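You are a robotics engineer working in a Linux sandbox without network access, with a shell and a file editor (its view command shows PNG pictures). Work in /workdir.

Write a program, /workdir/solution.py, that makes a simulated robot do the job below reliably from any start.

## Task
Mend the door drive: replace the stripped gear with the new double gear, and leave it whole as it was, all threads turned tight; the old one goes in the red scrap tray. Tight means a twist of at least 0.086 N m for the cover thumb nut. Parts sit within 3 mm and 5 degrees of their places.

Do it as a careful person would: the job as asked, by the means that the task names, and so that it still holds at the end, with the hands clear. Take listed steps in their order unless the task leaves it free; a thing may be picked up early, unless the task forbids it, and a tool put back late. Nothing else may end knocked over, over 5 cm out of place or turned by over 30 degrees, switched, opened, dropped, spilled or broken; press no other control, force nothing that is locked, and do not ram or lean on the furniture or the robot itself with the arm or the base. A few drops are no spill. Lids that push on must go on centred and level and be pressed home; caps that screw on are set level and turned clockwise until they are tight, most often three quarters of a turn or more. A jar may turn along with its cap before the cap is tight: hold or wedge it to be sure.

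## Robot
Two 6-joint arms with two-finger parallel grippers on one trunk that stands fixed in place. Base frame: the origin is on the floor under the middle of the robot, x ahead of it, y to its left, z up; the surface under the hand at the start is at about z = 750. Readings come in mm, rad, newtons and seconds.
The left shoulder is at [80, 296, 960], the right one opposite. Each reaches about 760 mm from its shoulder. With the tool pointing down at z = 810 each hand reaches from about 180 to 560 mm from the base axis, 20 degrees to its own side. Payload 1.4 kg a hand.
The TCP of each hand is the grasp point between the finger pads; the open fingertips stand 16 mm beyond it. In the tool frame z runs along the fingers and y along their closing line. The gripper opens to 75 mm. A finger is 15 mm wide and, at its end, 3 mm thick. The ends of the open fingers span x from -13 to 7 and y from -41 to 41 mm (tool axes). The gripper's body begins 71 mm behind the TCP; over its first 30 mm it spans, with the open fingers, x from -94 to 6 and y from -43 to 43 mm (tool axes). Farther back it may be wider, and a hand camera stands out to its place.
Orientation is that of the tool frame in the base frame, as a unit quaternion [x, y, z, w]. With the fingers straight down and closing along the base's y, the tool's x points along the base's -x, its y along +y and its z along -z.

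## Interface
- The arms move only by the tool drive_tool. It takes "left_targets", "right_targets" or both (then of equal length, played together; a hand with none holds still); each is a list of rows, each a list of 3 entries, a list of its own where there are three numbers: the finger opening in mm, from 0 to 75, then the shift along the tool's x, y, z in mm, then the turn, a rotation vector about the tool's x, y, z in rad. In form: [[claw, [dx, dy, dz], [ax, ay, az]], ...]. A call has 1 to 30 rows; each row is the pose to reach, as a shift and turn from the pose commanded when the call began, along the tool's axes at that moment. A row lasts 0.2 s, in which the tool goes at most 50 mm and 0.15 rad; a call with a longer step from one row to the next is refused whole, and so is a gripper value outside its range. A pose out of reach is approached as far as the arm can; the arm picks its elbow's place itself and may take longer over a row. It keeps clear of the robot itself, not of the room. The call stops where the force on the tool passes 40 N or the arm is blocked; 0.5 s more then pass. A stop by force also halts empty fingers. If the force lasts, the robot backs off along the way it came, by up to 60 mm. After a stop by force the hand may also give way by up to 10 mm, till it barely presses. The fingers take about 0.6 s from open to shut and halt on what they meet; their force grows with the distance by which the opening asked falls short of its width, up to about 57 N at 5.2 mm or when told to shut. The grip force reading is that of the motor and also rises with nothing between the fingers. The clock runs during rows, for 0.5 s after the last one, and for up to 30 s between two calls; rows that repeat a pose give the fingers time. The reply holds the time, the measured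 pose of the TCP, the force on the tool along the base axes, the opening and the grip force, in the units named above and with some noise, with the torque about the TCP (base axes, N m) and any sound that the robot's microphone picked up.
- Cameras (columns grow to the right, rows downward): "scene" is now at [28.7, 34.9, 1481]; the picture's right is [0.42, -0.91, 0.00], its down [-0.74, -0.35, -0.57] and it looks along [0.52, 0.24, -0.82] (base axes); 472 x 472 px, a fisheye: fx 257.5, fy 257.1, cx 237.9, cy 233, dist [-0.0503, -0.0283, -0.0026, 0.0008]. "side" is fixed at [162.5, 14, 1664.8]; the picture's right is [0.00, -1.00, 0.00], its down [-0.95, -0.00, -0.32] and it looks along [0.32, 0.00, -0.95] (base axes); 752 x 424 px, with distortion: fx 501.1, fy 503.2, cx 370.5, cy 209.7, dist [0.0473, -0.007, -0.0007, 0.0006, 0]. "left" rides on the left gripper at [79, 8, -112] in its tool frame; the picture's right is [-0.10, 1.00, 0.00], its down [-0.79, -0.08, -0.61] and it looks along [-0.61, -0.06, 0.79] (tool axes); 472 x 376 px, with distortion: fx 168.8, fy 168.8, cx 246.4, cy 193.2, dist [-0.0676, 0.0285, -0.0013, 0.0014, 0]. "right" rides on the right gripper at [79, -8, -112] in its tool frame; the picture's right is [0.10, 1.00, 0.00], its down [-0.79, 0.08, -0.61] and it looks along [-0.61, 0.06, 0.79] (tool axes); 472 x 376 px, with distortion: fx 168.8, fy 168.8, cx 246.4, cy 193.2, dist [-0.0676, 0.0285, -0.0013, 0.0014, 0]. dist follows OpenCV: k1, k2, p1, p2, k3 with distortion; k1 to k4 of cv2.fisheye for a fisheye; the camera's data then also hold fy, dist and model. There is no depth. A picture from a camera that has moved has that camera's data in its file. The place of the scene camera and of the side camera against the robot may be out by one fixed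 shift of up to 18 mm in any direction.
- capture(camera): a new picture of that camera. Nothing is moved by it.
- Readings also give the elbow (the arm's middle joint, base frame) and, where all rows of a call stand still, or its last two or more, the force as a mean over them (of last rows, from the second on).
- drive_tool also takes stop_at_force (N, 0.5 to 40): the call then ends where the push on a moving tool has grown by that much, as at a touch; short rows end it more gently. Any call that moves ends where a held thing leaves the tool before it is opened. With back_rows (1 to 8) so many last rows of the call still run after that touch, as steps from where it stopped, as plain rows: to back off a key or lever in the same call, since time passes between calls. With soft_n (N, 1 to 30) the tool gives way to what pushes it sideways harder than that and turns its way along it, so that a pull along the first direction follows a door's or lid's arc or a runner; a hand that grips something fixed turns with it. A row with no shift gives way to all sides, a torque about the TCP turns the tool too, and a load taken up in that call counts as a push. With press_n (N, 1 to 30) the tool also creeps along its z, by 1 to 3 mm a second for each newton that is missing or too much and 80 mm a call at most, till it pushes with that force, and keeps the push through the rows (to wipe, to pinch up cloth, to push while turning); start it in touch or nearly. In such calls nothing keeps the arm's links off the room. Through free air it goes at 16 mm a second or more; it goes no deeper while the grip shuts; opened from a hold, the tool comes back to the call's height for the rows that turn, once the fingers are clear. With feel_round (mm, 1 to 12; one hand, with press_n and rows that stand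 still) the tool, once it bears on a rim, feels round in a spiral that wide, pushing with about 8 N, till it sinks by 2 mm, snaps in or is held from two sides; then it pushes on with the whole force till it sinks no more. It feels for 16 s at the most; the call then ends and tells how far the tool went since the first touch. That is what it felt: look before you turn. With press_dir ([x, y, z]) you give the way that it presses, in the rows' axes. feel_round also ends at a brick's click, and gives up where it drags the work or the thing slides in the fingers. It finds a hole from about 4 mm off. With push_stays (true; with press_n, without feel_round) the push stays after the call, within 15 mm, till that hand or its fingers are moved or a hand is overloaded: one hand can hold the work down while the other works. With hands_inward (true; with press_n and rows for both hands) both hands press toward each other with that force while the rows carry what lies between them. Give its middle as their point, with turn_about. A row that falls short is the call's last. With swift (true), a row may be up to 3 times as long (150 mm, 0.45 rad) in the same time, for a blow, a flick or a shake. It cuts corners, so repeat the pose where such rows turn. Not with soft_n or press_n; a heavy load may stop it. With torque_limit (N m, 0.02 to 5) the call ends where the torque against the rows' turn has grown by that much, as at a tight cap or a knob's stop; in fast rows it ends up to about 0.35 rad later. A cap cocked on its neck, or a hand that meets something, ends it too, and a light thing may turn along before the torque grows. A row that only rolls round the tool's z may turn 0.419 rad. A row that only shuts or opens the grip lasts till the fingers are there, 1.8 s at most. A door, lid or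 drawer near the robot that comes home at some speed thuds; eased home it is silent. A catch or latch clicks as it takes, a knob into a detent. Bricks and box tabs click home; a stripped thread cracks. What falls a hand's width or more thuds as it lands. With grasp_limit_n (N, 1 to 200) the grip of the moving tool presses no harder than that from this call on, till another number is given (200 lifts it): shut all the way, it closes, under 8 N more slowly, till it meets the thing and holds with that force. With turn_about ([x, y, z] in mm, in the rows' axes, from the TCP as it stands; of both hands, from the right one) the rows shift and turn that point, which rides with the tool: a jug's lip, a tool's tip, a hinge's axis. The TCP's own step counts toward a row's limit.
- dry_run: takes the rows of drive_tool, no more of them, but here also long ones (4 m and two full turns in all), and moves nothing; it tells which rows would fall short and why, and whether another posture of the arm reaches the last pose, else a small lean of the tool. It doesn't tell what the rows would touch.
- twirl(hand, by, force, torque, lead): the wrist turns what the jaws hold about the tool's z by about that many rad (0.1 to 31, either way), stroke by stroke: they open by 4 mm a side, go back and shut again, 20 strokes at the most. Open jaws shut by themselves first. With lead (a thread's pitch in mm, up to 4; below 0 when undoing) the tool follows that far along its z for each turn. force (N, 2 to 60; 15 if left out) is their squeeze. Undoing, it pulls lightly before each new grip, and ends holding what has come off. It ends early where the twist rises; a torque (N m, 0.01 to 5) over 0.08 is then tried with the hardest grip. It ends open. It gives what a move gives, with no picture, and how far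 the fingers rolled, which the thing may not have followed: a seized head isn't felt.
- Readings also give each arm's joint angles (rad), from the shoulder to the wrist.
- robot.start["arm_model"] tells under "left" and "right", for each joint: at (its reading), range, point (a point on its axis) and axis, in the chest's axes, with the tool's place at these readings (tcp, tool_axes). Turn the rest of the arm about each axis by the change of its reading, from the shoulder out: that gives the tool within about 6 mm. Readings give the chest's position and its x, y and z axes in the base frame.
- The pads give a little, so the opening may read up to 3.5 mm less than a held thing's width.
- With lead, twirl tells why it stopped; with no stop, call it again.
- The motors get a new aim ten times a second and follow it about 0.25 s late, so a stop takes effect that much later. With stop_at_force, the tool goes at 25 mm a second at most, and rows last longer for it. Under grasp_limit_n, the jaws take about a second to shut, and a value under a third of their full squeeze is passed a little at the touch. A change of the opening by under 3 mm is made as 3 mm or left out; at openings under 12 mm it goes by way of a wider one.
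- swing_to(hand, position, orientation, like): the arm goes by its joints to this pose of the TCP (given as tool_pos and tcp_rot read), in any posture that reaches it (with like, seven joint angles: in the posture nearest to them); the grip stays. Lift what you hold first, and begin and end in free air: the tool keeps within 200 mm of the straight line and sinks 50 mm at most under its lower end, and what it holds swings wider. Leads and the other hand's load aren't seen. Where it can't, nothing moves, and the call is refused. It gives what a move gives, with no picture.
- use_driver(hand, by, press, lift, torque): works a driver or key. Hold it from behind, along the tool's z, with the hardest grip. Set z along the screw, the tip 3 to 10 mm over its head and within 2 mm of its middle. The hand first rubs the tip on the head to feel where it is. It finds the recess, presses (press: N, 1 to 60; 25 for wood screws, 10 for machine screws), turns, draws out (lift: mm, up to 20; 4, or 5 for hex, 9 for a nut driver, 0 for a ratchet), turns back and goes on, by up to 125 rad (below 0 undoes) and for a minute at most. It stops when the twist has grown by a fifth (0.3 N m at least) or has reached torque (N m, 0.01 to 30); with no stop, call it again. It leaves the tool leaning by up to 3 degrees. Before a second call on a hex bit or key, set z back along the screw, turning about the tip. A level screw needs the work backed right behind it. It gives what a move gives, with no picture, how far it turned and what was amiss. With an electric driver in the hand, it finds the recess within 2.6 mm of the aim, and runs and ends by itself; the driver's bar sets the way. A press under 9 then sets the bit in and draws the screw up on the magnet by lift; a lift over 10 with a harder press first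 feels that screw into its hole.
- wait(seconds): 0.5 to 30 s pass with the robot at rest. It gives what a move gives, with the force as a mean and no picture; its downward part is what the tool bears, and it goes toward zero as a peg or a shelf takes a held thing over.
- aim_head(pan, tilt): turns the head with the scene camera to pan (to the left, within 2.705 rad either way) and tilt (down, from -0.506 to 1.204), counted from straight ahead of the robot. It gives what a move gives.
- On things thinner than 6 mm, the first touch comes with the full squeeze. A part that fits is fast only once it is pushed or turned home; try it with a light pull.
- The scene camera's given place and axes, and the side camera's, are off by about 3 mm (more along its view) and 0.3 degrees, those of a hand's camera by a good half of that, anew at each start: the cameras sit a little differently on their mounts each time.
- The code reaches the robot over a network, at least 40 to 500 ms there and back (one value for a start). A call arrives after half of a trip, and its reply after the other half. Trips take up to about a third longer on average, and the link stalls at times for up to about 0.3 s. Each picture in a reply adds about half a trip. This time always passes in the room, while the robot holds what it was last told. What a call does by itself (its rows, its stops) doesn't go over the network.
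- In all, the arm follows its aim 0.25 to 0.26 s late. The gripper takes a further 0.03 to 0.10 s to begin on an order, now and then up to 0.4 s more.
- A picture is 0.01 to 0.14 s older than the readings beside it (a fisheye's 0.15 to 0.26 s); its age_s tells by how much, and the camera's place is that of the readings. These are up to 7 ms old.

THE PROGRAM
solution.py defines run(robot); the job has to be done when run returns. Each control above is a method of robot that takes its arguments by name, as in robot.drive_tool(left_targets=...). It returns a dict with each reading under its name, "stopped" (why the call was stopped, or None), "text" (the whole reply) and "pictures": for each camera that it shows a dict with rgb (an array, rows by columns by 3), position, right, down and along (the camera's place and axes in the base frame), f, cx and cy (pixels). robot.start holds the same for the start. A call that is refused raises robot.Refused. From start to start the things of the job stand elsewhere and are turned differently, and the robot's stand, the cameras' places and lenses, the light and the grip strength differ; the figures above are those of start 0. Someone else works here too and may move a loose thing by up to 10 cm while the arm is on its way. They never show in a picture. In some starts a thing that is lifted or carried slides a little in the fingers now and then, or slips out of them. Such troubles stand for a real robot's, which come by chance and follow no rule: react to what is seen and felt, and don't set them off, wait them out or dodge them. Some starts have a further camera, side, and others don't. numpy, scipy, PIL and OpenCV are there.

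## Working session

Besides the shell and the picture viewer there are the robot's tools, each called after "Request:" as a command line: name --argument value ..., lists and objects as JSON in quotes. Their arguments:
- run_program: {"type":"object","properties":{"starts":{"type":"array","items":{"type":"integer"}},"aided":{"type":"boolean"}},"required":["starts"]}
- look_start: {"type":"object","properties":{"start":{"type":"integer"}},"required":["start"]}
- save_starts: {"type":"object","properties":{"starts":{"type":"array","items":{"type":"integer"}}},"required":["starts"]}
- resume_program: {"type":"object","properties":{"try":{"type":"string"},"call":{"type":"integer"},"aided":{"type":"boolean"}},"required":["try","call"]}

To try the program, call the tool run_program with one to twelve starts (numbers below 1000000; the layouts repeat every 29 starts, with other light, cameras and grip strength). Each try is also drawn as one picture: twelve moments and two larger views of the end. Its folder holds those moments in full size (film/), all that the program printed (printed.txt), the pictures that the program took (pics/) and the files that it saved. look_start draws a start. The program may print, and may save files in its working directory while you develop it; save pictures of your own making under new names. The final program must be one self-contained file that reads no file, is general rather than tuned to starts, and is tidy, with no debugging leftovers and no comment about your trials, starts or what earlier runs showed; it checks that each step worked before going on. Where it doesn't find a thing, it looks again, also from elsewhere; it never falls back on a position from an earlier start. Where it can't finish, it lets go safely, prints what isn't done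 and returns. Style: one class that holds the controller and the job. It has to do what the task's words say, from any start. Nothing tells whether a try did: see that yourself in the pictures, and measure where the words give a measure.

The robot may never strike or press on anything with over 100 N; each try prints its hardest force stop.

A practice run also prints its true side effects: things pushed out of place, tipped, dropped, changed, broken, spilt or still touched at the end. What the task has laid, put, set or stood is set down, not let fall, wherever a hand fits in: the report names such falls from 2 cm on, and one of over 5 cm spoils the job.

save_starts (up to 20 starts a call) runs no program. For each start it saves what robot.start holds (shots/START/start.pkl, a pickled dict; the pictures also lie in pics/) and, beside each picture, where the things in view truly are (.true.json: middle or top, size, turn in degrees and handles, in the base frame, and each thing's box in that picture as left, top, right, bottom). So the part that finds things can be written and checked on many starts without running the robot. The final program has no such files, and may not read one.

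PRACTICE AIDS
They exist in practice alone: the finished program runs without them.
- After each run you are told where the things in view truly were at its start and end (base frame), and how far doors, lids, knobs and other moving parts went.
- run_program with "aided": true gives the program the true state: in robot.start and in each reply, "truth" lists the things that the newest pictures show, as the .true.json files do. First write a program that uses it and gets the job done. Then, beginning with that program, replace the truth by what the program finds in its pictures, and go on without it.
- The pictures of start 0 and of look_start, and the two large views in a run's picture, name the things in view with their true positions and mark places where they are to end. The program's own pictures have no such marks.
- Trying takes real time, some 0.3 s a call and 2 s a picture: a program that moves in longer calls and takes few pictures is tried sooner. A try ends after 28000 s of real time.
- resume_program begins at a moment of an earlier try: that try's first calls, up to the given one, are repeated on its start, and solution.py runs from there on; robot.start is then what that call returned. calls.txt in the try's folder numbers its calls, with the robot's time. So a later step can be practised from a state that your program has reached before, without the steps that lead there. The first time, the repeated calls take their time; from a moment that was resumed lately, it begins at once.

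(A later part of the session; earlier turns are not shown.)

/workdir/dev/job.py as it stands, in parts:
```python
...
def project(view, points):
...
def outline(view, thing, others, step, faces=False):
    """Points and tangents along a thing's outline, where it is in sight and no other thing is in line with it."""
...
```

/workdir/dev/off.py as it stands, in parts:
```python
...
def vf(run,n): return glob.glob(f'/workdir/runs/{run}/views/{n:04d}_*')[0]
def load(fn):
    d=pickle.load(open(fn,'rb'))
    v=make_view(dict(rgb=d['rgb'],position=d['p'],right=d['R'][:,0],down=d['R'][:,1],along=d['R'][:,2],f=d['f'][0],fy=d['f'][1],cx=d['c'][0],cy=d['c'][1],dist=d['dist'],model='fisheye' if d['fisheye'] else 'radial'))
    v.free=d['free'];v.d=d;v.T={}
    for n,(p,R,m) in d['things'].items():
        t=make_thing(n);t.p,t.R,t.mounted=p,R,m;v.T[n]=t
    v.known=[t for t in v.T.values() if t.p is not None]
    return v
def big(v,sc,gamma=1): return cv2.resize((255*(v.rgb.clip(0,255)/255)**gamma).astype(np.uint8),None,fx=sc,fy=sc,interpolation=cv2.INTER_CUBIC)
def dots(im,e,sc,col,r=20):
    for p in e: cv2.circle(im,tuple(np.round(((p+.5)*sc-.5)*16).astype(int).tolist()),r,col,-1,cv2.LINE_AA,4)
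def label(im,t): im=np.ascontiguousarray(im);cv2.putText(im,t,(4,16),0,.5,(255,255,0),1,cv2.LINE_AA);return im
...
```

```bash
cd /workdir; cat dev/rec.py; cat dev/off.py; cat dev/lg.sh; cat dev/ed.py; cat solution.py
```

```text
"""dev wrapper: logs calls, truth and views"""
import sys,os,pickle,time,traceback,numpy as np
np.set_printoptions(precision=1,suppress=True,linewidth=220)
from job import *
import job
NAMES={'nut':('cover thumb nut',6.5),'cover':('drive cover',17),'output gear':('output gear',9),'old gear':('stripped gear',12.5),'new gear':('double gear',12.5),'drive':('door drive',38),'tray':('scrap tray',9)}
LOG=[None]
def log(*a):
    if LOG[0] is None: LOG[0]=open('log.txt','a')
    print(*a,file=LOG[0],flush=True)
class Rec:
    def __init__(s,robot,n=0): s._r=robot;s.start=robot.start;s.Refused=robot.Refused;s.n=n;s.truth={};s.fresh=set();s.t=0;s.last=robot.start;s.see(robot.start)
    def see(s,r):
        if r.get('pictures'): s.fresh=set();s.pic=list(r['pictures'].values())[0]['rgb']
        for t in r.get('truth',[]) or []: s.truth[t['name']]=t;s.fresh.add(t['name'])
        s.t=r.get('time_s',s.t)
    def __getattr__(s,k):
        f=getattr(s._r,k)
        def g(**a):
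            try: r=f(**a)
            except s.Refused as e: log('REFUSED',k,e);raise
            s.n+=1;s.see(r)
            if 'left_opening' in r: s.last=r
            if r.get('stopped'): log('   STOP',s.n,r['stopped'])
            for l in r['text'].split('\n'):
                if l.strip() and not l.startswith(('time_s','left_','right_','chest','head','taken','left joints','right joints')): log('   TEXT',s.n,l[:300])
            return r
        return g
class Dev(Mender):
    moves=[];depth=0
    def T(c,name):
        k,h=NAMES[name];t=c.robot.truth
        if k not in t or 'drive board' not in t: return np.full(3,np.nan),np.nan,np.nan
        b=t['drive board'];B=spin(np.radians(b['yaw']))
        return (np.array(t[k]['centre'])-b['centre'])@B-[0,0,h+4],wrap(t[k]['yaw']-b['yaw'],360),t[k]['tilt']
    def rel(c,name):
        t=c.things[name];p,y,tl=c.T(name)
        if t.p is None: return f'{name} unknown, true {p}'
        return f"{name} est {t.p} {np.degrees(yaw_of(t.R)):.1f} true {p} {y:.0f} tilt {tl}{'' if NAMES[name][0] in c.robot.fresh else ' (old)'}"
    def keep(c,v,tag,arm=None):
        d={k:getattr(v,k) for k in('p','R','f','c','dist','fisheye','free')};d['rgb']=c.robot.pic;d['prior']=getattr(v,'prior',None)
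        d['truth']={n:c.T(n) for n in NAMES};d['things']={k:(None if t.p is None else t.p.copy(),t.R.copy(),t.mounted) for k,t in c.things.items()}
        if arm: d.update(arm=arm.name,opening=arm.opening,held=arm.held and arm.held.name,eye=(arm.eye,arm.eye_axes),q=arm.q,bend=bend(arm,arm.q),hold=getattr(arm,'hold',None))
        os.makedirs('views',exist_ok=True);pickle.dump(d,open(f'views/{c.robot.n:04d}_{tag}.pkl','wb'))
    def snap(c,arm):
        v=c.v=super().snap(arm);v.prior=(v.p,v.R);v.arm=arm;v.kept=False;return v
    def head_view(c):
        v=super().head_view();c.keep(v,'head');return v
    def look(c,arm,in_touch=False):
        a=c.pose(arm)[0];v=super().look(arm,in_touch);b,R=c.pose(arm);who=sys._getframe(1).f_code.co_name
        c.keep(c.v,who,arm);v.kept=True;name=arm.held.name if arm.held else getattr(c,'target',None)
        log(c.robot.n,'%.0fs'%c.robot.t,who,'G',b+R@arm.grasp,'h %.2f'%heading_of(R),'surp',b-a,'sh %.2f %.2f'%(c.v.share,c.v.drive_share),'' if v.placed else 'LOST','op',arm.opening,'|',c.rel(name) if name else '','| D',c.drive.p[:2],'%.1f'%np.degrees(yaw_of(c.drive.R)),c.T('drive')[0][:2],c.T('drive')[1])
        return v
    def spot(c,view,thing,*a,**k):
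        r=super().spot(view,thing,*a,**k);who=sys._getframe(1).f_code.co_name;x=''
        if not getattr(view,'kept',True):
            c.keep(view,who,view.arm);view.kept=True;b,R=c.pose(view.arm);x=f'{c.robot.n} {who} G {b+R@view.arm.grasp} op {view.arm.opening}'
        log('    spot',r,c.rel(thing.name),x);return r
    def gauge_hold(c,*a):
        r=super().gauge_hold(*a);log('    gauge',r);return r
    def move(c,arm,p,R,*a):
        r=super().move(arm,p,R,*a);who=sys._getframe(1).f_code.co_name;w2=sys._getframe(2).f_code.co_name
        if who=='set_down' or w2=='nut_is_free': log('    %s %d lag %.1f Fz %.1f z %.1f'%(who if who=='set_down' else 'pull',c.robot.n,c.pose(arm)[0][2]-p[2],arm.support,arm.held.p[2]))
        return r
    def send(c,arm,aims,**o):
        q0,a0=arm.q,arm.aim
        try: return super().send(arm,aims,**o)
        finally:
            r=c.robot.last;c.moves.append((c.robot.n,arm.name,sys._getframe(1).f_code.co_name,sys._getframe(2).f_code.co_name,q0,a0,np.array(aims),arm.q,r[arm.name+'_contact_force'],r[arm.name+'_ft_torque'],r[arm.name+'_finger_force'],arm.opening))
    def turn_nut(c,arm,a,b,*x,**k):
        r=super().turn_nut(arm,a,b,*x,**k);log('    turn %.2f>%.2f got %.2f tw %.3f lag'%(a,b,r,arm.twist),(arm.aim-arm.q)*1e3,'op',arm.opening,'rise %.1f'%c.nut.rise);return r
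    def tighten(c,*a):
        r=super().tighten(*a);log('    tighten',a[1:],r);return r
    def pick(c,arm,thing,*a): c.target=thing.name;return super().pick(arm,thing,*a)
    def save(c,name):
        pickle.dump({k:v for k,v in c.__dict__.items() if k not in('robot','v')}|{'truth':c.robot.truth},open(f'state_{name}.pkl','wb'));pickle.dump(c.moves,open('moves.pkl','wb'));log('SAVED',name,'at call',c.robot.n)
    def steps(c):
        def w(i,n,f):
            def g():
                log('=====',n)
                try: f()
                except Exception: log(traceback.format_exc());raise
                finally: c.save(str(i))
                log('   ',' | '.join(f'{k} {c.T(k)[0]} {c.T(k)[1]:.0f} {c.T(k)[2]}' for k in NAMES))
            return g
        return [(n,w(i,n,f)) for i,(n,f) in enumerate(super().steps())][getattr(c,'first',0):getattr(c,'upto',99)]
def restore(cls,robot,fn,n):
    c=cls.__new__(cls);d=pickle.load(open(fn,'rb'));robot=Rec(robot,n);robot.truth=d.pop('truth')|robot.truth;c.__dict__.update(d);c.robot=robot;c.take_readings(robot.start);return c
def start_no(): return int(os.getcwd().split('start')[-1])
"""offline helpers for saved views"""
import sys,glob,pickle;sys.path.insert(0,'/workdir/dev');sys.path.insert(0,'/workdir')
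from job import *
from mont import mont
np.set_printoptions(precision=2,suppress=True,linewidth=220)
def vf(run,n): return glob.glob(f'/workdir/runs/{run}/views/{n:04d}_*')[0]
def load(fn):
    d=pickle.load(open(fn,'rb'))
    v=make_view(dict(rgb=d['rgb'],position=d['p'],right=d['R'][:,0],down=d['R'][:,1],along=d['R'][:,2],f=d['f'][0],fy=d['f'][1],cx=d['c'][0],cy=d['c'][1],dist=d['dist'],model='fisheye' if d['fisheye'] else 'radial'))
    v.free=d['free'];v.d=d;v.T={}
    for n,(p,R,m) in d['things'].items():
        t=make_thing(n);t.p,t.R,t.mounted=p,R,m;v.T[n]=t
    v.known=[t for t in v.T.values() if t.p is not None]
    return v
def big(v,sc,gamma=1): return cv2.resize((255*(v.rgb.clip(0,255)/255)**gamma).astype(np.uint8),None,fx=sc,fy=sc,interpolation=cv2.INTER_CUBIC)
def dots(im,e,sc,col,r=20):
    for p in e: cv2.circle(im,tuple(np.round(((p+.5)*sc-.5)*16).astype(int).tolist()),r,col,-1,cv2.LINE_AA,4)
def label(im,t): im=np.ascontiguousarray(im);cv2.putText(im,t,(4,16),0,.5,(255,255,0),1,cv2.LINE_AA);return im
def overlay(v,sc=2,gamma=.8,extra=()):
    im=big(v,sc,gamma)
    marks=list(landmarks(v,v.known))+[(v.T[n],outline(v,v.T[n],[],1.5)) for n in extra]
    for t,edges in marks:
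        if not len(edges): continue
        dots(im,project(v,edges[:,0]),sc,(255,0,0),14)
        pts,e,n=find_edges(v,edges,t.colour,3)
        if len(pts):
            r=((project(v,pts)-e)*n).sum(1)
            dots(im,e[np.abs(r)<.7],sc,(0,0,255),14);dots(im,e[np.abs(r)>=.7],sc,(255,255,0),14)
    return im
#!/bin/bash
# lg.sh run from-pattern [n]
sed -n "/$2/,\$p" /workdir/runs/$1/log.txt | grep -v '^SAVED' | sed -E 's/ +/ /g; s/\[ /[/g; s/ \]/]/g; s/ tilt 0//; s/ \| D .*//; s/ op / o/; s/ surp / s/; s/ sh / /; s/(new|old|output) gear est/\1/; s/ est//' | head -${3:-60} | cut -c1-${4:-170}
s=open('/workdir/dev/job.py').read()
def rep(a,b,n=1):
    global s
    assert s.count(a)==n,(a,s.count(a))
    s=s.replace(a,b)
def between(a,b,new):
    global s
    assert s.count(a)==1,(a,s.count(a))
    i=s.index(a);j=s.index(b,i)
    s=s[:i]+new+s[j:]
def done(): open('/workdir/dev/job.py','w').write(s)
import sys;sys.path.insert(0,'/workdir/dev')
from rec import *
def run(robot):
    c=Dev(Rec(robot));c.target='nut';c.run()
```

```bash
cd /workdir; dev/lg.sh 017_start4 '== fit the new gear' 130 175
```

```text
===== fit the new gear
164 340s close_in G [-146.6 116.2 48.4] h 0.00 s[0.2 -0.1 1.8] 0.96 0.93 o31.6 | new [-146.2 115.4 -0.] 0.0 true [-146.4 115.3 -0.5] 24
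 spot True new [-147.3 114.8 2.7] 0.0 true [-146.4 115.3 -0.5] 24 
 spot True new [-147.5 114.7 4.1] 0.0 true [-146.4 115.3 -0.5] 24 166 close_in G [-149.1 115.3 32.6] o31.6
 spot True new [-148.8 115. 6.1] -0.0 true [-146.4 115.3 -0.5] 24 168 close_in G [-150.1 115.1 22.8] o31.6
 spot True new [-148.3 114.9 6.2] -0.0 true [-146.4 115.3 -0.5] 24 170 close_in G [-150.8 115.2 24.2] o31.6
 spot True new [-147.8 114.1 6.3] 0.3 true [-146.4 115.3 0.5] 24 173 grasp G [-148.7 113.6 25.8] o10.8
175 354s thread_on G [-28.5 26.6 101.2] h 0.01 s[0.3 -1. 0.5] 0.90 1.00 o10.8 | new [-27.8 27.1 81.7] 0.5 true [-25.5 28.3 78.5] 24
177 356s thread_on G [-28.1 27.4 87.4] h -0.00 s[-0. -1. -0.1] 0.93 0.99 o10.8 | new [-27.3 27.8 67.9] -0.0 true [-26.2 29. 64.5] 24
180 359s thread_on G [-27.6 31.1 85.1] h 0.01 s[-0.6 2.5 0.7] 0.96 1.00 o10.8 | new [-26.5 31.6 65.6] 0.5 true [-24.7 33.2 61.5] 24
 gauge [-0. 0. -3.6]
182 362s thread_on G [-29.2 27.5 88.1] h 0.01 s[-0.5 -0.2 -0.7] 0.93 1.00 o10.8 | new [-28.5 28. 65.] 0.5 true [-25.5 29.7 65.5] 26 tilt 6
 gauge [0. -0. -3.]
184 364s thread_on G [-31.1 25.7 87.6] h 0.01 s[0.3 -0.4 -4.8] 0.92 0.99 o10.5 | new [-30.8 26.1 61.4] 0.5 true [-26.2 27.6 64.5] 29 tilt 12
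188 368s thread_on G [-34.8 24.3 85.6] h 0.01 s[-0.2 -0. 5.5] 0.92 1.00 o10.5 | new [-34.9 24.6 59.5] 0.5 true [-27.6 26.2 63.5] 36 tilt 26
190 371s work_home G [-36. 24.4 85.2] h 0.00 s[0.6 -1.7 -0.5] 0.93 0.99 o10.5 | new [-25.7 28. 59.5] 0.1 true [-29. 26.2 63.5] 36 tilt 28
192 375s work_home G [-36.9 24.4 84.8] h 0.00 s[0. 0.1 1.5] 0.93 0.97 o10.5 | new [-26.5 28. 59.1] 0.2 true [-29. 26.2 63.5] 36 tilt 29
194 377s work_home G [-37.3 23.7 84.5] h 0.07 s[-0.3 0.1 0.] 0.91 0.98 o10.5 | new [-27. 27.9 58.8] 4.0 true [-29. 26.2 63.5] 40 tilt 29
196 379s work_home G [-37.4 22.7 84.3] h 0.13 s[-0.1 1.3 -0.1] 0.88 0.96 o10.5 | new [-27.4 27.5 58.7] 7.3 true [-29.7 26.9 63.5] 44 tilt 29
198 382s work_home G [-38. 23.9 84.4] h 0.01 s[0.1 -0.7 0.1] 0.93 0.99 o10.5 | new [-27.6 27.7 58.8] 0.8 true [-29.7 26.9 62.5] 37 tilt 29
200 384s work_home G [-38.4 24.9 84.2] h -0.05 s[0.2 -0.8 0.3] 0.95 0.98 o10.5 | new [-27.8 28. 58.6] -2.6 true [-30.4 26.2 62.5] 34 tilt 29
202 387s work_home G [-38.8 25.8 84.1] h -0.11 s[0.4 -0.2 0.1] 0.97 0.97 o10.5 | new [-28.1 28.2 58.4] -6.1 true [-31.1 26.9 62.5] 30 tilt 29
204 392s work_home G [-38.4 22.3 83.3] h 0.21 s[-0.9 1.9 0.] 0.87 0.98 o10.5 | new [-29. 27.7 57.6] 11.9 true [-30.4 26.2 62.5] 48 tilt 28
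206 397s work_home G [-40.2 27.1 83.6] h -0.18 s[0. -1.5 -0.1] 0.97 0.96 o10.5 | new [-29.3 28.9 57.9] -10.5 true [-31.8 27.6 61.5] 26 tilt 29
208 404s work_home G [-38.9 21. 82.5] h 0.30 s[-0.7 1.2 0.7] 0.92 0.99 o10.5 | new [-30.2 27.3 56.8] 17.4 true [-31.1 25.5 61.5] 54 tilt 28
211 412s work_home G [-41.4 29.1 82.9] h -0.29 s[-0.2 -0.4 0.5] 0.96 0.95 o10.5 | new [-30.5 29.9 57.2] -16.4 true [-33.2 29. 61.5] 20 tilt 28
213 415s draw_off G [-38. 26.8 92.9] h -0.29 s[-0.1 -0. -1.2] 0.94 0.94 o10.5 | new [-27.5 27.4 67.] -16.4 true [-30.4 26.2 71.5] 20 tilt 28
 spot True tray [210.2 63.6 -0.] 3.3 true [205.1 62.2 0.] 0 
 spot True cover [9.6 -71.9 -2.5] 2.0 true [5.7 -75. 0.] 0 
216 420s lay_aside G [-152.1 69. 45.4] h 0.00 s[-0.7 -1.5 0.4] 0.97 0.95 o10.5 | new [-142.2 72.5 19.5] 0.0 true [-142.1 70. 23.5] 36 tilt 28
 set_down 217 lag -1.9 Fz 2.4 z 3.9
 set_down 218 lag 1.8 Fz 6.4 z 3.6
 set_down 219 lag 5.6 Fz 7.6 z 3.4
222 429s lay_aside G [-154.6 70.9 58.9] h 0.00 s[-0.8 1.1 0.3] 0.94 0.96 o31.6 | new [-142.4 74.6 0.] 0.1 true [-139.3 71.4 -0.5] 33
 spot False new [-142.4 74.6 0.] 0.1 true [-139.3 71.4 -0.5] 33 
 spot True new [-139.1 71.6 -0.] 0.1 true [-139.3 71.4 -0.5] 33 
226 443s overlook G [-138.4 68.8 100.2] h 0.00 s[1.8 -2.6 1.] 0.90 0.91 o31.6 | new [-139.1 71.6 -0.] 0.1 true [-139.3 71.4 -0.5] 33
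 spot True new [-140.9 70.9 2.] 0.1 true [-139.3 71.4 -0.5] 33 
228 446s close_in G [-142.9 71.4 47.] h 0.00 s[-0.1 0.2 -0.6] 0.90 0.88 o31.6 | new [-140.9 70.9 2.] 0.1 true [-139.3 71.4 -0.5] 33
 spot True new [-141.3 71.1 2.5] 0.1 true [-139.3 71.4 -0.5] 33 
 spot True new [-141. 69.9 3.3] 0.1 true [-139.3 71.4 -0.5] 33 230 close_in G [-143.5 69.9 30.9] o31.6
 spot True new [-140.9 69.5 2.9] 0.1 true [-139.3 71.4 -0.5] 33 232 close_in G [-143.3 69.1 21.5] o31.6
 spot True new [-140.5 69. 2.3] 0.5 true [-140. 70.7 0.5] 33 234 grasp G [-143.8 69.4 20.9] o10.5
236 457s thread_on G [-30.9 27.4 100.7] h 0.00 s[-0.8 0.2 0.4] 0.90 1.00 o10.5 | new [-27.7 27.3 82.1] 0.2 true [-26.2 29. 80.5] 33
238 459s thread_on G [-30. 27.6 87.3] h 0.00 s[0.2 -1.6 -0.2] 0.94 1.00 o10.5 | new [-26.7 27.5 68.7] 0.2 true [-26.2 29. 66.5] 33
241 462s thread_on G [-28.9 31.1 82.7] h 0.01 s[-0.3 2.5 0.6] 0.97 1.00 o10.5 | new [-25.5 31.1 64.2] 0.5 true [-24.7 33.2 61.5] 33
 gauge [1.6 -0.1 -2.2]
243 464s thread_on G [-34. 28.5 82.7] h 0.01 s[-0.2 -0. -0.2] 0.96 1.00 o10.5 | new [-29.1 28.4 61.9] 0.3 true [-29. 30.4 62.5] 33
246 468s thread_on G [-31.9 27.2 73.5] h 0.00 s[0. -0.1 -0.2] 0.99 1.00 o10.5 | new [-27. 27.1 52.7] 0.3 true [-27.6 29. 52.5] 33 tilt 1
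248 470s work_home G [-32. 27.3 66.7] h -0.00 s[0.1 -1.8 0.] 0.99 1.00 o10.5 | new [-25.8 27.9 45.9] -0.2 true [-27.6 29. 45.5] 33 tilt 1
250 472s work_home G [-32.2 27.7 56.8] h -0.00 s[-0. -0. 0.2] 0.98 0.98 o10.5 | new [-25.9 28.3 36.] -0.0 true [-27.6 29. 36.5] 33 tilt 1
 nut [-145. 14.8 -0.5] -108 0 | cover [5.7 -75. 0.] 0 0 | output gear [-216.4 55.2 0.] -1 0 | old gear [-132.9 -62.2 -0.5] 0 0 | new gear [-27.6 29. 35.5] 33 0 | drive [-2.1 2
===== fit the output gear
254 480s close_in G [-218.1 53.9 36.3] h 0.01 s[-0.7 -0.9 0.5] 0.88 0.91 o31.6 | output [-215.2 55.4 -2.3] -0.0 true [-216.4 55.2 0.] -1
 spot True output [-215.1 55.1 -2.] -0.0 true [-216.4 55.2 0.] -1 
 spot True output [-214.8 55.2 -1.] -0.0 true [-216.4 55.2 0.] -1 256 close_in G [-218.3 54.4 21.1] o31.6
 spot True output [-214.6 54.8 -0.8] -0.0 true [-216.4 55.2 0.] -1 258 close_in G [-219. 53.8 11.7] o31.6
 spot True output [-213.8 54.1 -0.3] -0.0 true [-215.7 55.9 0.] -1 260 close_in G [-215.2 53.8 13.6] o31.6
 spot True output [-212.6 53.9 -0.5] 0.5 true [-215. 55.2 0.] 0 262 grasp G [-213.6 54.3 14.6] o12.4
264 494s thread_on G [-2.8 25.7 112.5] h 0.00 s[-0.6 -1.1 1.] 0.89 0.99 o12.4 | output [-1.9 25.6 97.4] 0.2 true [-3.5 29. 98.] 0
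266 496s thread_on G [-2.7 25.8 97.8] h 0.00 s[0.1 -2. -0.1] 0.91 0.97 o12.4 | output [-1.8 25.6 82.7] 0.0 true [-3.5 27.6 83.] 0 tilt 1
269 499s thread_on G [-2.4 31.5 90.8] h 0.01 s[-0.7 2.6 0.6] 0.95 0.99 o12.4 | output [-1.4 31.4 75.7] 0.7 true [-2.8 33.9 76.] 0 tilt 1
 gauge [-0.2 0. 0.3]
271 501s thread_on G [-1.6 29.3 90.7] h 0.01 s[-0. 0.2 -0.1] 0.93 0.97 o12.4 | output [-0.8 29.2 75.9] 0.5 true [-2.1 31.8 76.] 0 tilt 1
273 504s thread_on G [-0.2 26.7 90.6] h 0.00 s[0. -0.1 0.3] 0.94 0.99 o12.4 | output [0.6 26.5 75.8] 0.3 true [-0.7 29. 76.] 0
275 506s thread_on G [-2.3 26.9 81.7] h 0.01 s[0.5 -0.1 -0.6] 0.98 1.00 o12.4 | output [-1.6 26.7 66.8] 0.4 true [-2.8 29.7 67.] 0 tilt 1
277 508s work_home G [-2.3 27. 81.6] h 0.00 s[-0.3 0.1 0.6] 0.97 0.99 o12.4 | output [-0.5 28.1 66.8] 0.3 true [-2.8 29.7 67.] 0 tilt 1
279 512s work_home G [-2.1 27.6 56.9] h 0.00 s[-0.3 0.5 -0.4] 1.00 1.00 o12.4 | output [-0.4 28.7 42.] 0.3 true [-2.8 29.7 43.] 0 tilt 1
 nut [-145. 14.8 -0.5] -108 0 | cover [5.7 -75. 0.] 0 0 | output gear [-2.1 29. 43.] 0 0 | old gear [-132.9 -62.2 -0.5] 0 0 | new gear [-27.6 29. 35.5] 33 0 | drive [-2.1 29. 
===== fit the cover
283 521s close_in G [9.3 -72.9 51.8] h 0.04 s[0.4 0.7 -0.2] 0.77 0.58 o75.0 | cover [9.6 -71.9 -2.5] 2.0 true [5.7 -75. 0.] 0
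 spot True cover [7. -75.9 -2.8] 0.5 true [5.7 -75. 0.] 0 
 spot True cover [7.2 -78.1 -2.9] 0.3 true [5.7 -75. 0.] 0 285 close_in G [4.2 -75.7 24.6] o75.0
 spot True cover [6.6 -78.6 -2.6] 0.2 true [5.7 -75. 0.] 0 287 close_in G [4.3 -77.9 13.4] o75.0
 spot True cover [5.5 -78.4 -1.4] 0.1 true [5.7 -75. 0.] 0 289 close_in G [4.9 -80. 12.9] o75.0
 spot True cover [7. -78.3 -1.6] 0.2 true [5.7 -76.4 0.] 0 292 grasp G [2.8 -77.7 14.] o53.6
294 537s thread_on G [-8.4 26.1 78.3] h 0.01 s[-0.7 -2.1 0.2] 0.99 1.00 o53.6 | cover [-4.4 25.9 62.7] 0.1 true [-4.2 28.3 63.] 0 tilt 1
296 539s thread_on G [-7.2 29.2 64.7] h 0.01 s[-0.2 0.4 0.3] 1.00 1.00 o53.6 | cover [-3.1 29.1 49.1] 0.3 true [-2.8 31.1 49.] 1 tilt 1
299 542s thread_on G [-6.2 32.1 61.8] h 0.02 s[-0.3 2.7 0.3] 0.97 0.94 o53.6 | cover [-2.1 32. 46.2] 0.7 true [-2.8 33.9 46.] 1
 gauge [0. 0. -1.7]
301 544s thread_on G [-3.8 28.1 61.6] h 0.01 s[0.1 0.1 -0.2] 1.00 1.00 o53.6 | cover [0.4 27.9 44.3] 0.5 true [0. 29.7 46.] 1
304 548s thread_on G [-6.4 27.5 49.8] h 0.01 s[-0.1 0.3 -0.8] 1.00 1.00 o53.6 | cover [-2.4 27.2 32.5] 0.5 true [-2.1 29. 34.] 1
306 550s work_home G [-6.4 27.6 48.3] h 0.01 s[0.2 -2.1 0.6] 1.00 1.00 o53.6 | cover [-2.3 27.3 31.] 0.4 true [-2.1 29. 33.] 1
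 nut [-145. 14.8 -0.5] -108 0 | cover [-2.1 29. 33.] 1 0 | output gear [-2.1 29. 43.] 0 0 | old gear [-132.9 -62.2 -0.5] 0 0 | new gear [-27.6 29. 35.5] 33 0 | drive [-2.1 29.
===== screw the nut tight
310 558s close_in G [-154.9 12.5 36.] h 0.01 s[-4. -0. 0.2] 0.89 0.62 o37.8 | nut [-148.9 13.1 2.6] -0.2 true [-145. 14.8 -0.5] -108
 spot True nut [-150.6 13.7 2.] -0.2 true [-145. 14.8 -0.5] -108 
 spot True nut [-150.4 14.8 2.2] -0.2 true [-145. 14.8 -0.5] -108 312 close_in G [-154.1 13.5 20.1] o37.8
 spot True nut [-147.8 13.8 0.8] -0.2 true [-145. 14.8 -0.5] -108 314 close_in G [-153.4 15.3 8.8] o37.8
 spot True nut [-145.8 12.2 -0.8] -0.2 true [-145. 14.8 -0.5] -108 316 close_in G [-150.6 13.5 8.9] o37.8
 spot True nut [-144.8 11.7 -0.6] 0.5 true [-142.8 14.1 0.5] -108 tilt 1 319 grasp G [-143.1 11.5 8.4] o16.7
321 573s thread_on G [-0.2 30.3 105.5] h 0.01 s[-0.7 0.6 0.3] 0.99 0.99 o16.7 | nut [-1.9 30.3 96.5] 0.4 true [-3.5 31.8 96.5] -108 tilt 1
323 575s thread_on G [0.5 27.4 91.4] h 0.01 s[0. 0.6 -0.1] 0.98 0.96 o16.7 | nut [-1.2 27.5 82.4] 0.3 true [-3.5 29. 82.5] -108 tilt 1
326 579s thread_on G [1.3 27.9 80.2] h 0.01 s[0.2 0.6 0.3] 1.00 1.00 o16.7 | nut [-0.3 27.9 71.2] 0.3 true [-2.1 29. 71.5] -108
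 gauge [-4. 0.3 4.8]
328 581s thread_on G [2. 28. 80.2] h 0.01 s[-0.4 0.4 -0.1] 0.99 0.99 o16.7 | nut [-3.7 28.4 76.1] 0.3 true [-2.1 29. 71.5] -108
330 583s thread_on G [11.4 29.1 80.9] h 0.01 s[0.5 -0.2 0.] 0.99 0.98 o16.7 | nut [5.8 29.5 76.6] 0.4 true [7.1 29.7 72.5] -108 tilt 1
332 586s thread_on G [9.7 28.8 80.6] h 0.01 s[-0. 0.1 0.] 0.99 0.98 o16.7 | nut [4.1 29.2 76.4] 0.4 true [5.7 29.7 72.5] -108 tilt 2
334 588s thread_on G [9.7 28.7 80.6] h 0.01 s[-0. -0. 0.3] 0.99 0.98 o16.7 | nut [4.1 29.1 76.3] 0.4 true [5.7 29.7 72.5] -108 tilt 2
336 590s thread_on G [9.5 28.9 80.6] h 0.01 s[0.1 0.2 0.1] 0.99 0.98 o16.7 | nut [3.9 29.4 76.3] 0.4 true [4.9 30.4 72.5] -108 tilt 1
338 592s thread_on G [9.5 28.9 80.5] h 0.01 s[0.1 -0.1 -0.4] 0.99 0.98 o16.7 | nut [3.9 29.4 76.1] 0.3 true [4.9 30.4 72.5] -108 tilt 2
340 594s thread_on G [9.5 28.9 80.4] h 0.01 s[0. 0.1 -0.1] 0.99 0.99 o16.7 | nut [4. 29.3 76.] 0.3 true [4.9 30.4 72.5] -108 tilt 2
342 597s thread_on G [9.3 29.4 80.3] h 0.01 s[0.1 0.3 0.2] 0.99 0.98 o16.7 | nut [3.8 29.9 75.7] 0.3 true [4.9 30.4 72.5] -108 tilt 3
344 599s thread_on G [4.5 28.8 83.8] h 0.01 s[-0.1 0. 0.3] 0.98 0.96 o16.7 | nut [-1. 29.3 79.3] 0.4 true [0.7 30.4 75.5] -108 tilt 3
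 gauge [3. -0.2 -3.3]
347 603s thread_on G [-11.6 25.6 75.1] h 0.01 s[-0.6 0.1 -0.4] 0.99 0.99 o16.7 | nut [-14.4 25.8 67.4] 0.4 true [-15.6 26.9 67.5] -108 tilt 6
 turn 0.01>2.01 got 2.01 tw -0.011 lag [-3.7 4.3 7. -2. -5.5 5.8] o16.7 rise 4.8
 turn 2.01>-1.49 got -1.49 tw 0.052 lag [-5.4 9.8 -2.7 3.9 -1.9 -8.] o16.7 rise 4.1
352 623s swing_back G [-1.7 27.8 80.9] h 2.01 s[0.1 -1. 0.3] 0.99 1.00 o37.5 | nut [-0.7 28.6 71.1] 0.2 true [-14.1 29.7 67.5] -151
354 626s grasp G [-7.7 27.3 80.8] h 2.01 s[-1.3 0.4 -0.2] 0.99 0.98 o16.4 | nut [-0.7 28.7 71.1] 0.1 true [-11.3 35.4 67.5] -176
 turn 2.01>-1.49 got -1.49 tw 0.039 lag [-0.7 17.2 -2.5 -2.6 2.9 -7.2] o16.4 rise 3.6
358 644s swing_back G [0.7 30.2 80.4] h 2.01 s[0.8 2.7 0.3] 0.98 1.00 o38.4 | nut [-0.8 28.8 70.6] 0.1 true [2.8 42.4 66.5] 30
361 649s grip_nut G [-0.4 28.5 78.4] h 2.01 s[0.1 -0.3 0.] 0.99 1.00 o38.1 | nut [-0.8 28.9 70.6] 0.1 true [-9.2 43.1 66.5] 29
364 654s grip_nut G [1.7 28.9 79.1] h 2.01 s[0.5 0.5 -0.] 0.99 1.00 o38.1 | nut [-0.9 29. 70.6] 0.2 true [-9.2 43.1 66.5] 29
366 656s grip_nut G [-2. 28.5 75.1] h 2.01 s[-0.7 -0.4 -0.9] 0.97 1.00 o38.1 | nut [-0.9 29.1 70.6] 0.2 true [-9.2 43.1 66.5] 29
368 658s grip_nut G [-1.6 29.3 77.6] h 2.01 s[0. 0.3 -0.2] 0.98 1.00 o38.1 | nut [-0.9 29.3 70.6] 0.2 true [-9.2 43.1 66.5] 29
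371 663s grip_nut G [1.3 30.3 78.3] h 2.01 s[0.3 0.1 0.3] 0.97 1.00 o38.1 | nut [-1. 29.3 70.6] 0.2 true [-8.5 45.3 66.5] 52
Traceback (most recent call last):
 File "/workdir/dev/rec.py", line 81, in g
 try: f()
 ~^^
 File "/workdir/dev/job.py", line 1224, in screw_nut_on
 self.grip_nut(arm, lean, first)
 ~~~~~~~~~~~~~^^^^^^^^^^^^^^^^^^
 File "/workdir/dev/job.py", line 1144, in grip_nut
 raise Trouble("the nut could not be gripped")
job.Trouble: the nut could not be gripped
```

```bash
cd /workdir/dev; cat ../mont.py; cat > t9.py <<'E'
from off import *
import sys
def crop(run,n,sc=4,w=70):
    v=load(vf(run,n));h=v.d['held'];t=v.T[h] if h else v.T[sys.argv[1]]
    im=big(v,sc,.9);c=project(v,t.p+[0,0,8])
    e=outline(v,t,[],3,True)
    if len(e): dots(im,project(v,e[:,0]),sc,(255,0,0),14)
    x,y=int(c[0]),int(c[1]);x=np.clip(x,w,472-w);y=np.clip(y,w,376-w)
    return label(im[(y-w)*sc:(y+w)*sc,(x-w)*sc:(x+w)*sc],f'{run} {n} {t.name}')
ims=[crop(*(lambda a:(a[0],int(a[1])))(a.split(':'))) for a in sys.argv[2:]]
while len(ims)%3: ims.append(ims[0]*0)
cv2.imwrite('/workdir/v/a.png',np.vstack([np.hstack(ims[i:i+3]) for i in range(0,len(ims),3)])[...,::-1])
E
python t9.py 'new gear' 017_start4:173 017_start4:180 017_start4:184 017_start4:271 017_start4:301 017_start4:326
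```

```text
import sys,pickle,numpy as np,cv2
def mont(ims,cols,fn,scale=1):
    h=max(i.shape[0] for i in ims);w=max(i.shape[1] for i in ims)
    rows=(len(ims)+cols-1)//cols
    M=np.zeros((rows*h,cols*w,3),np.uint8)
    for k,i in enumerate(ims):
        if i.ndim==2: i=np.dstack([i]*3)
        M[k//cols*h:k//cols*h+i.shape[0],k%cols*w:k%cols*w+i.shape[1]]=i
    if scale!=1: M=cv2.resize(M,None,fx=scale,fy=scale,interpolation=cv2.INTER_CUBIC if scale>1 else cv2.INTER_AREA)
    cv2.imwrite(fn,M[:,:,::-1])
def st(s): return pickle.load(open(f'/workdir/shots/{s}/start.pkl','rb'))
```

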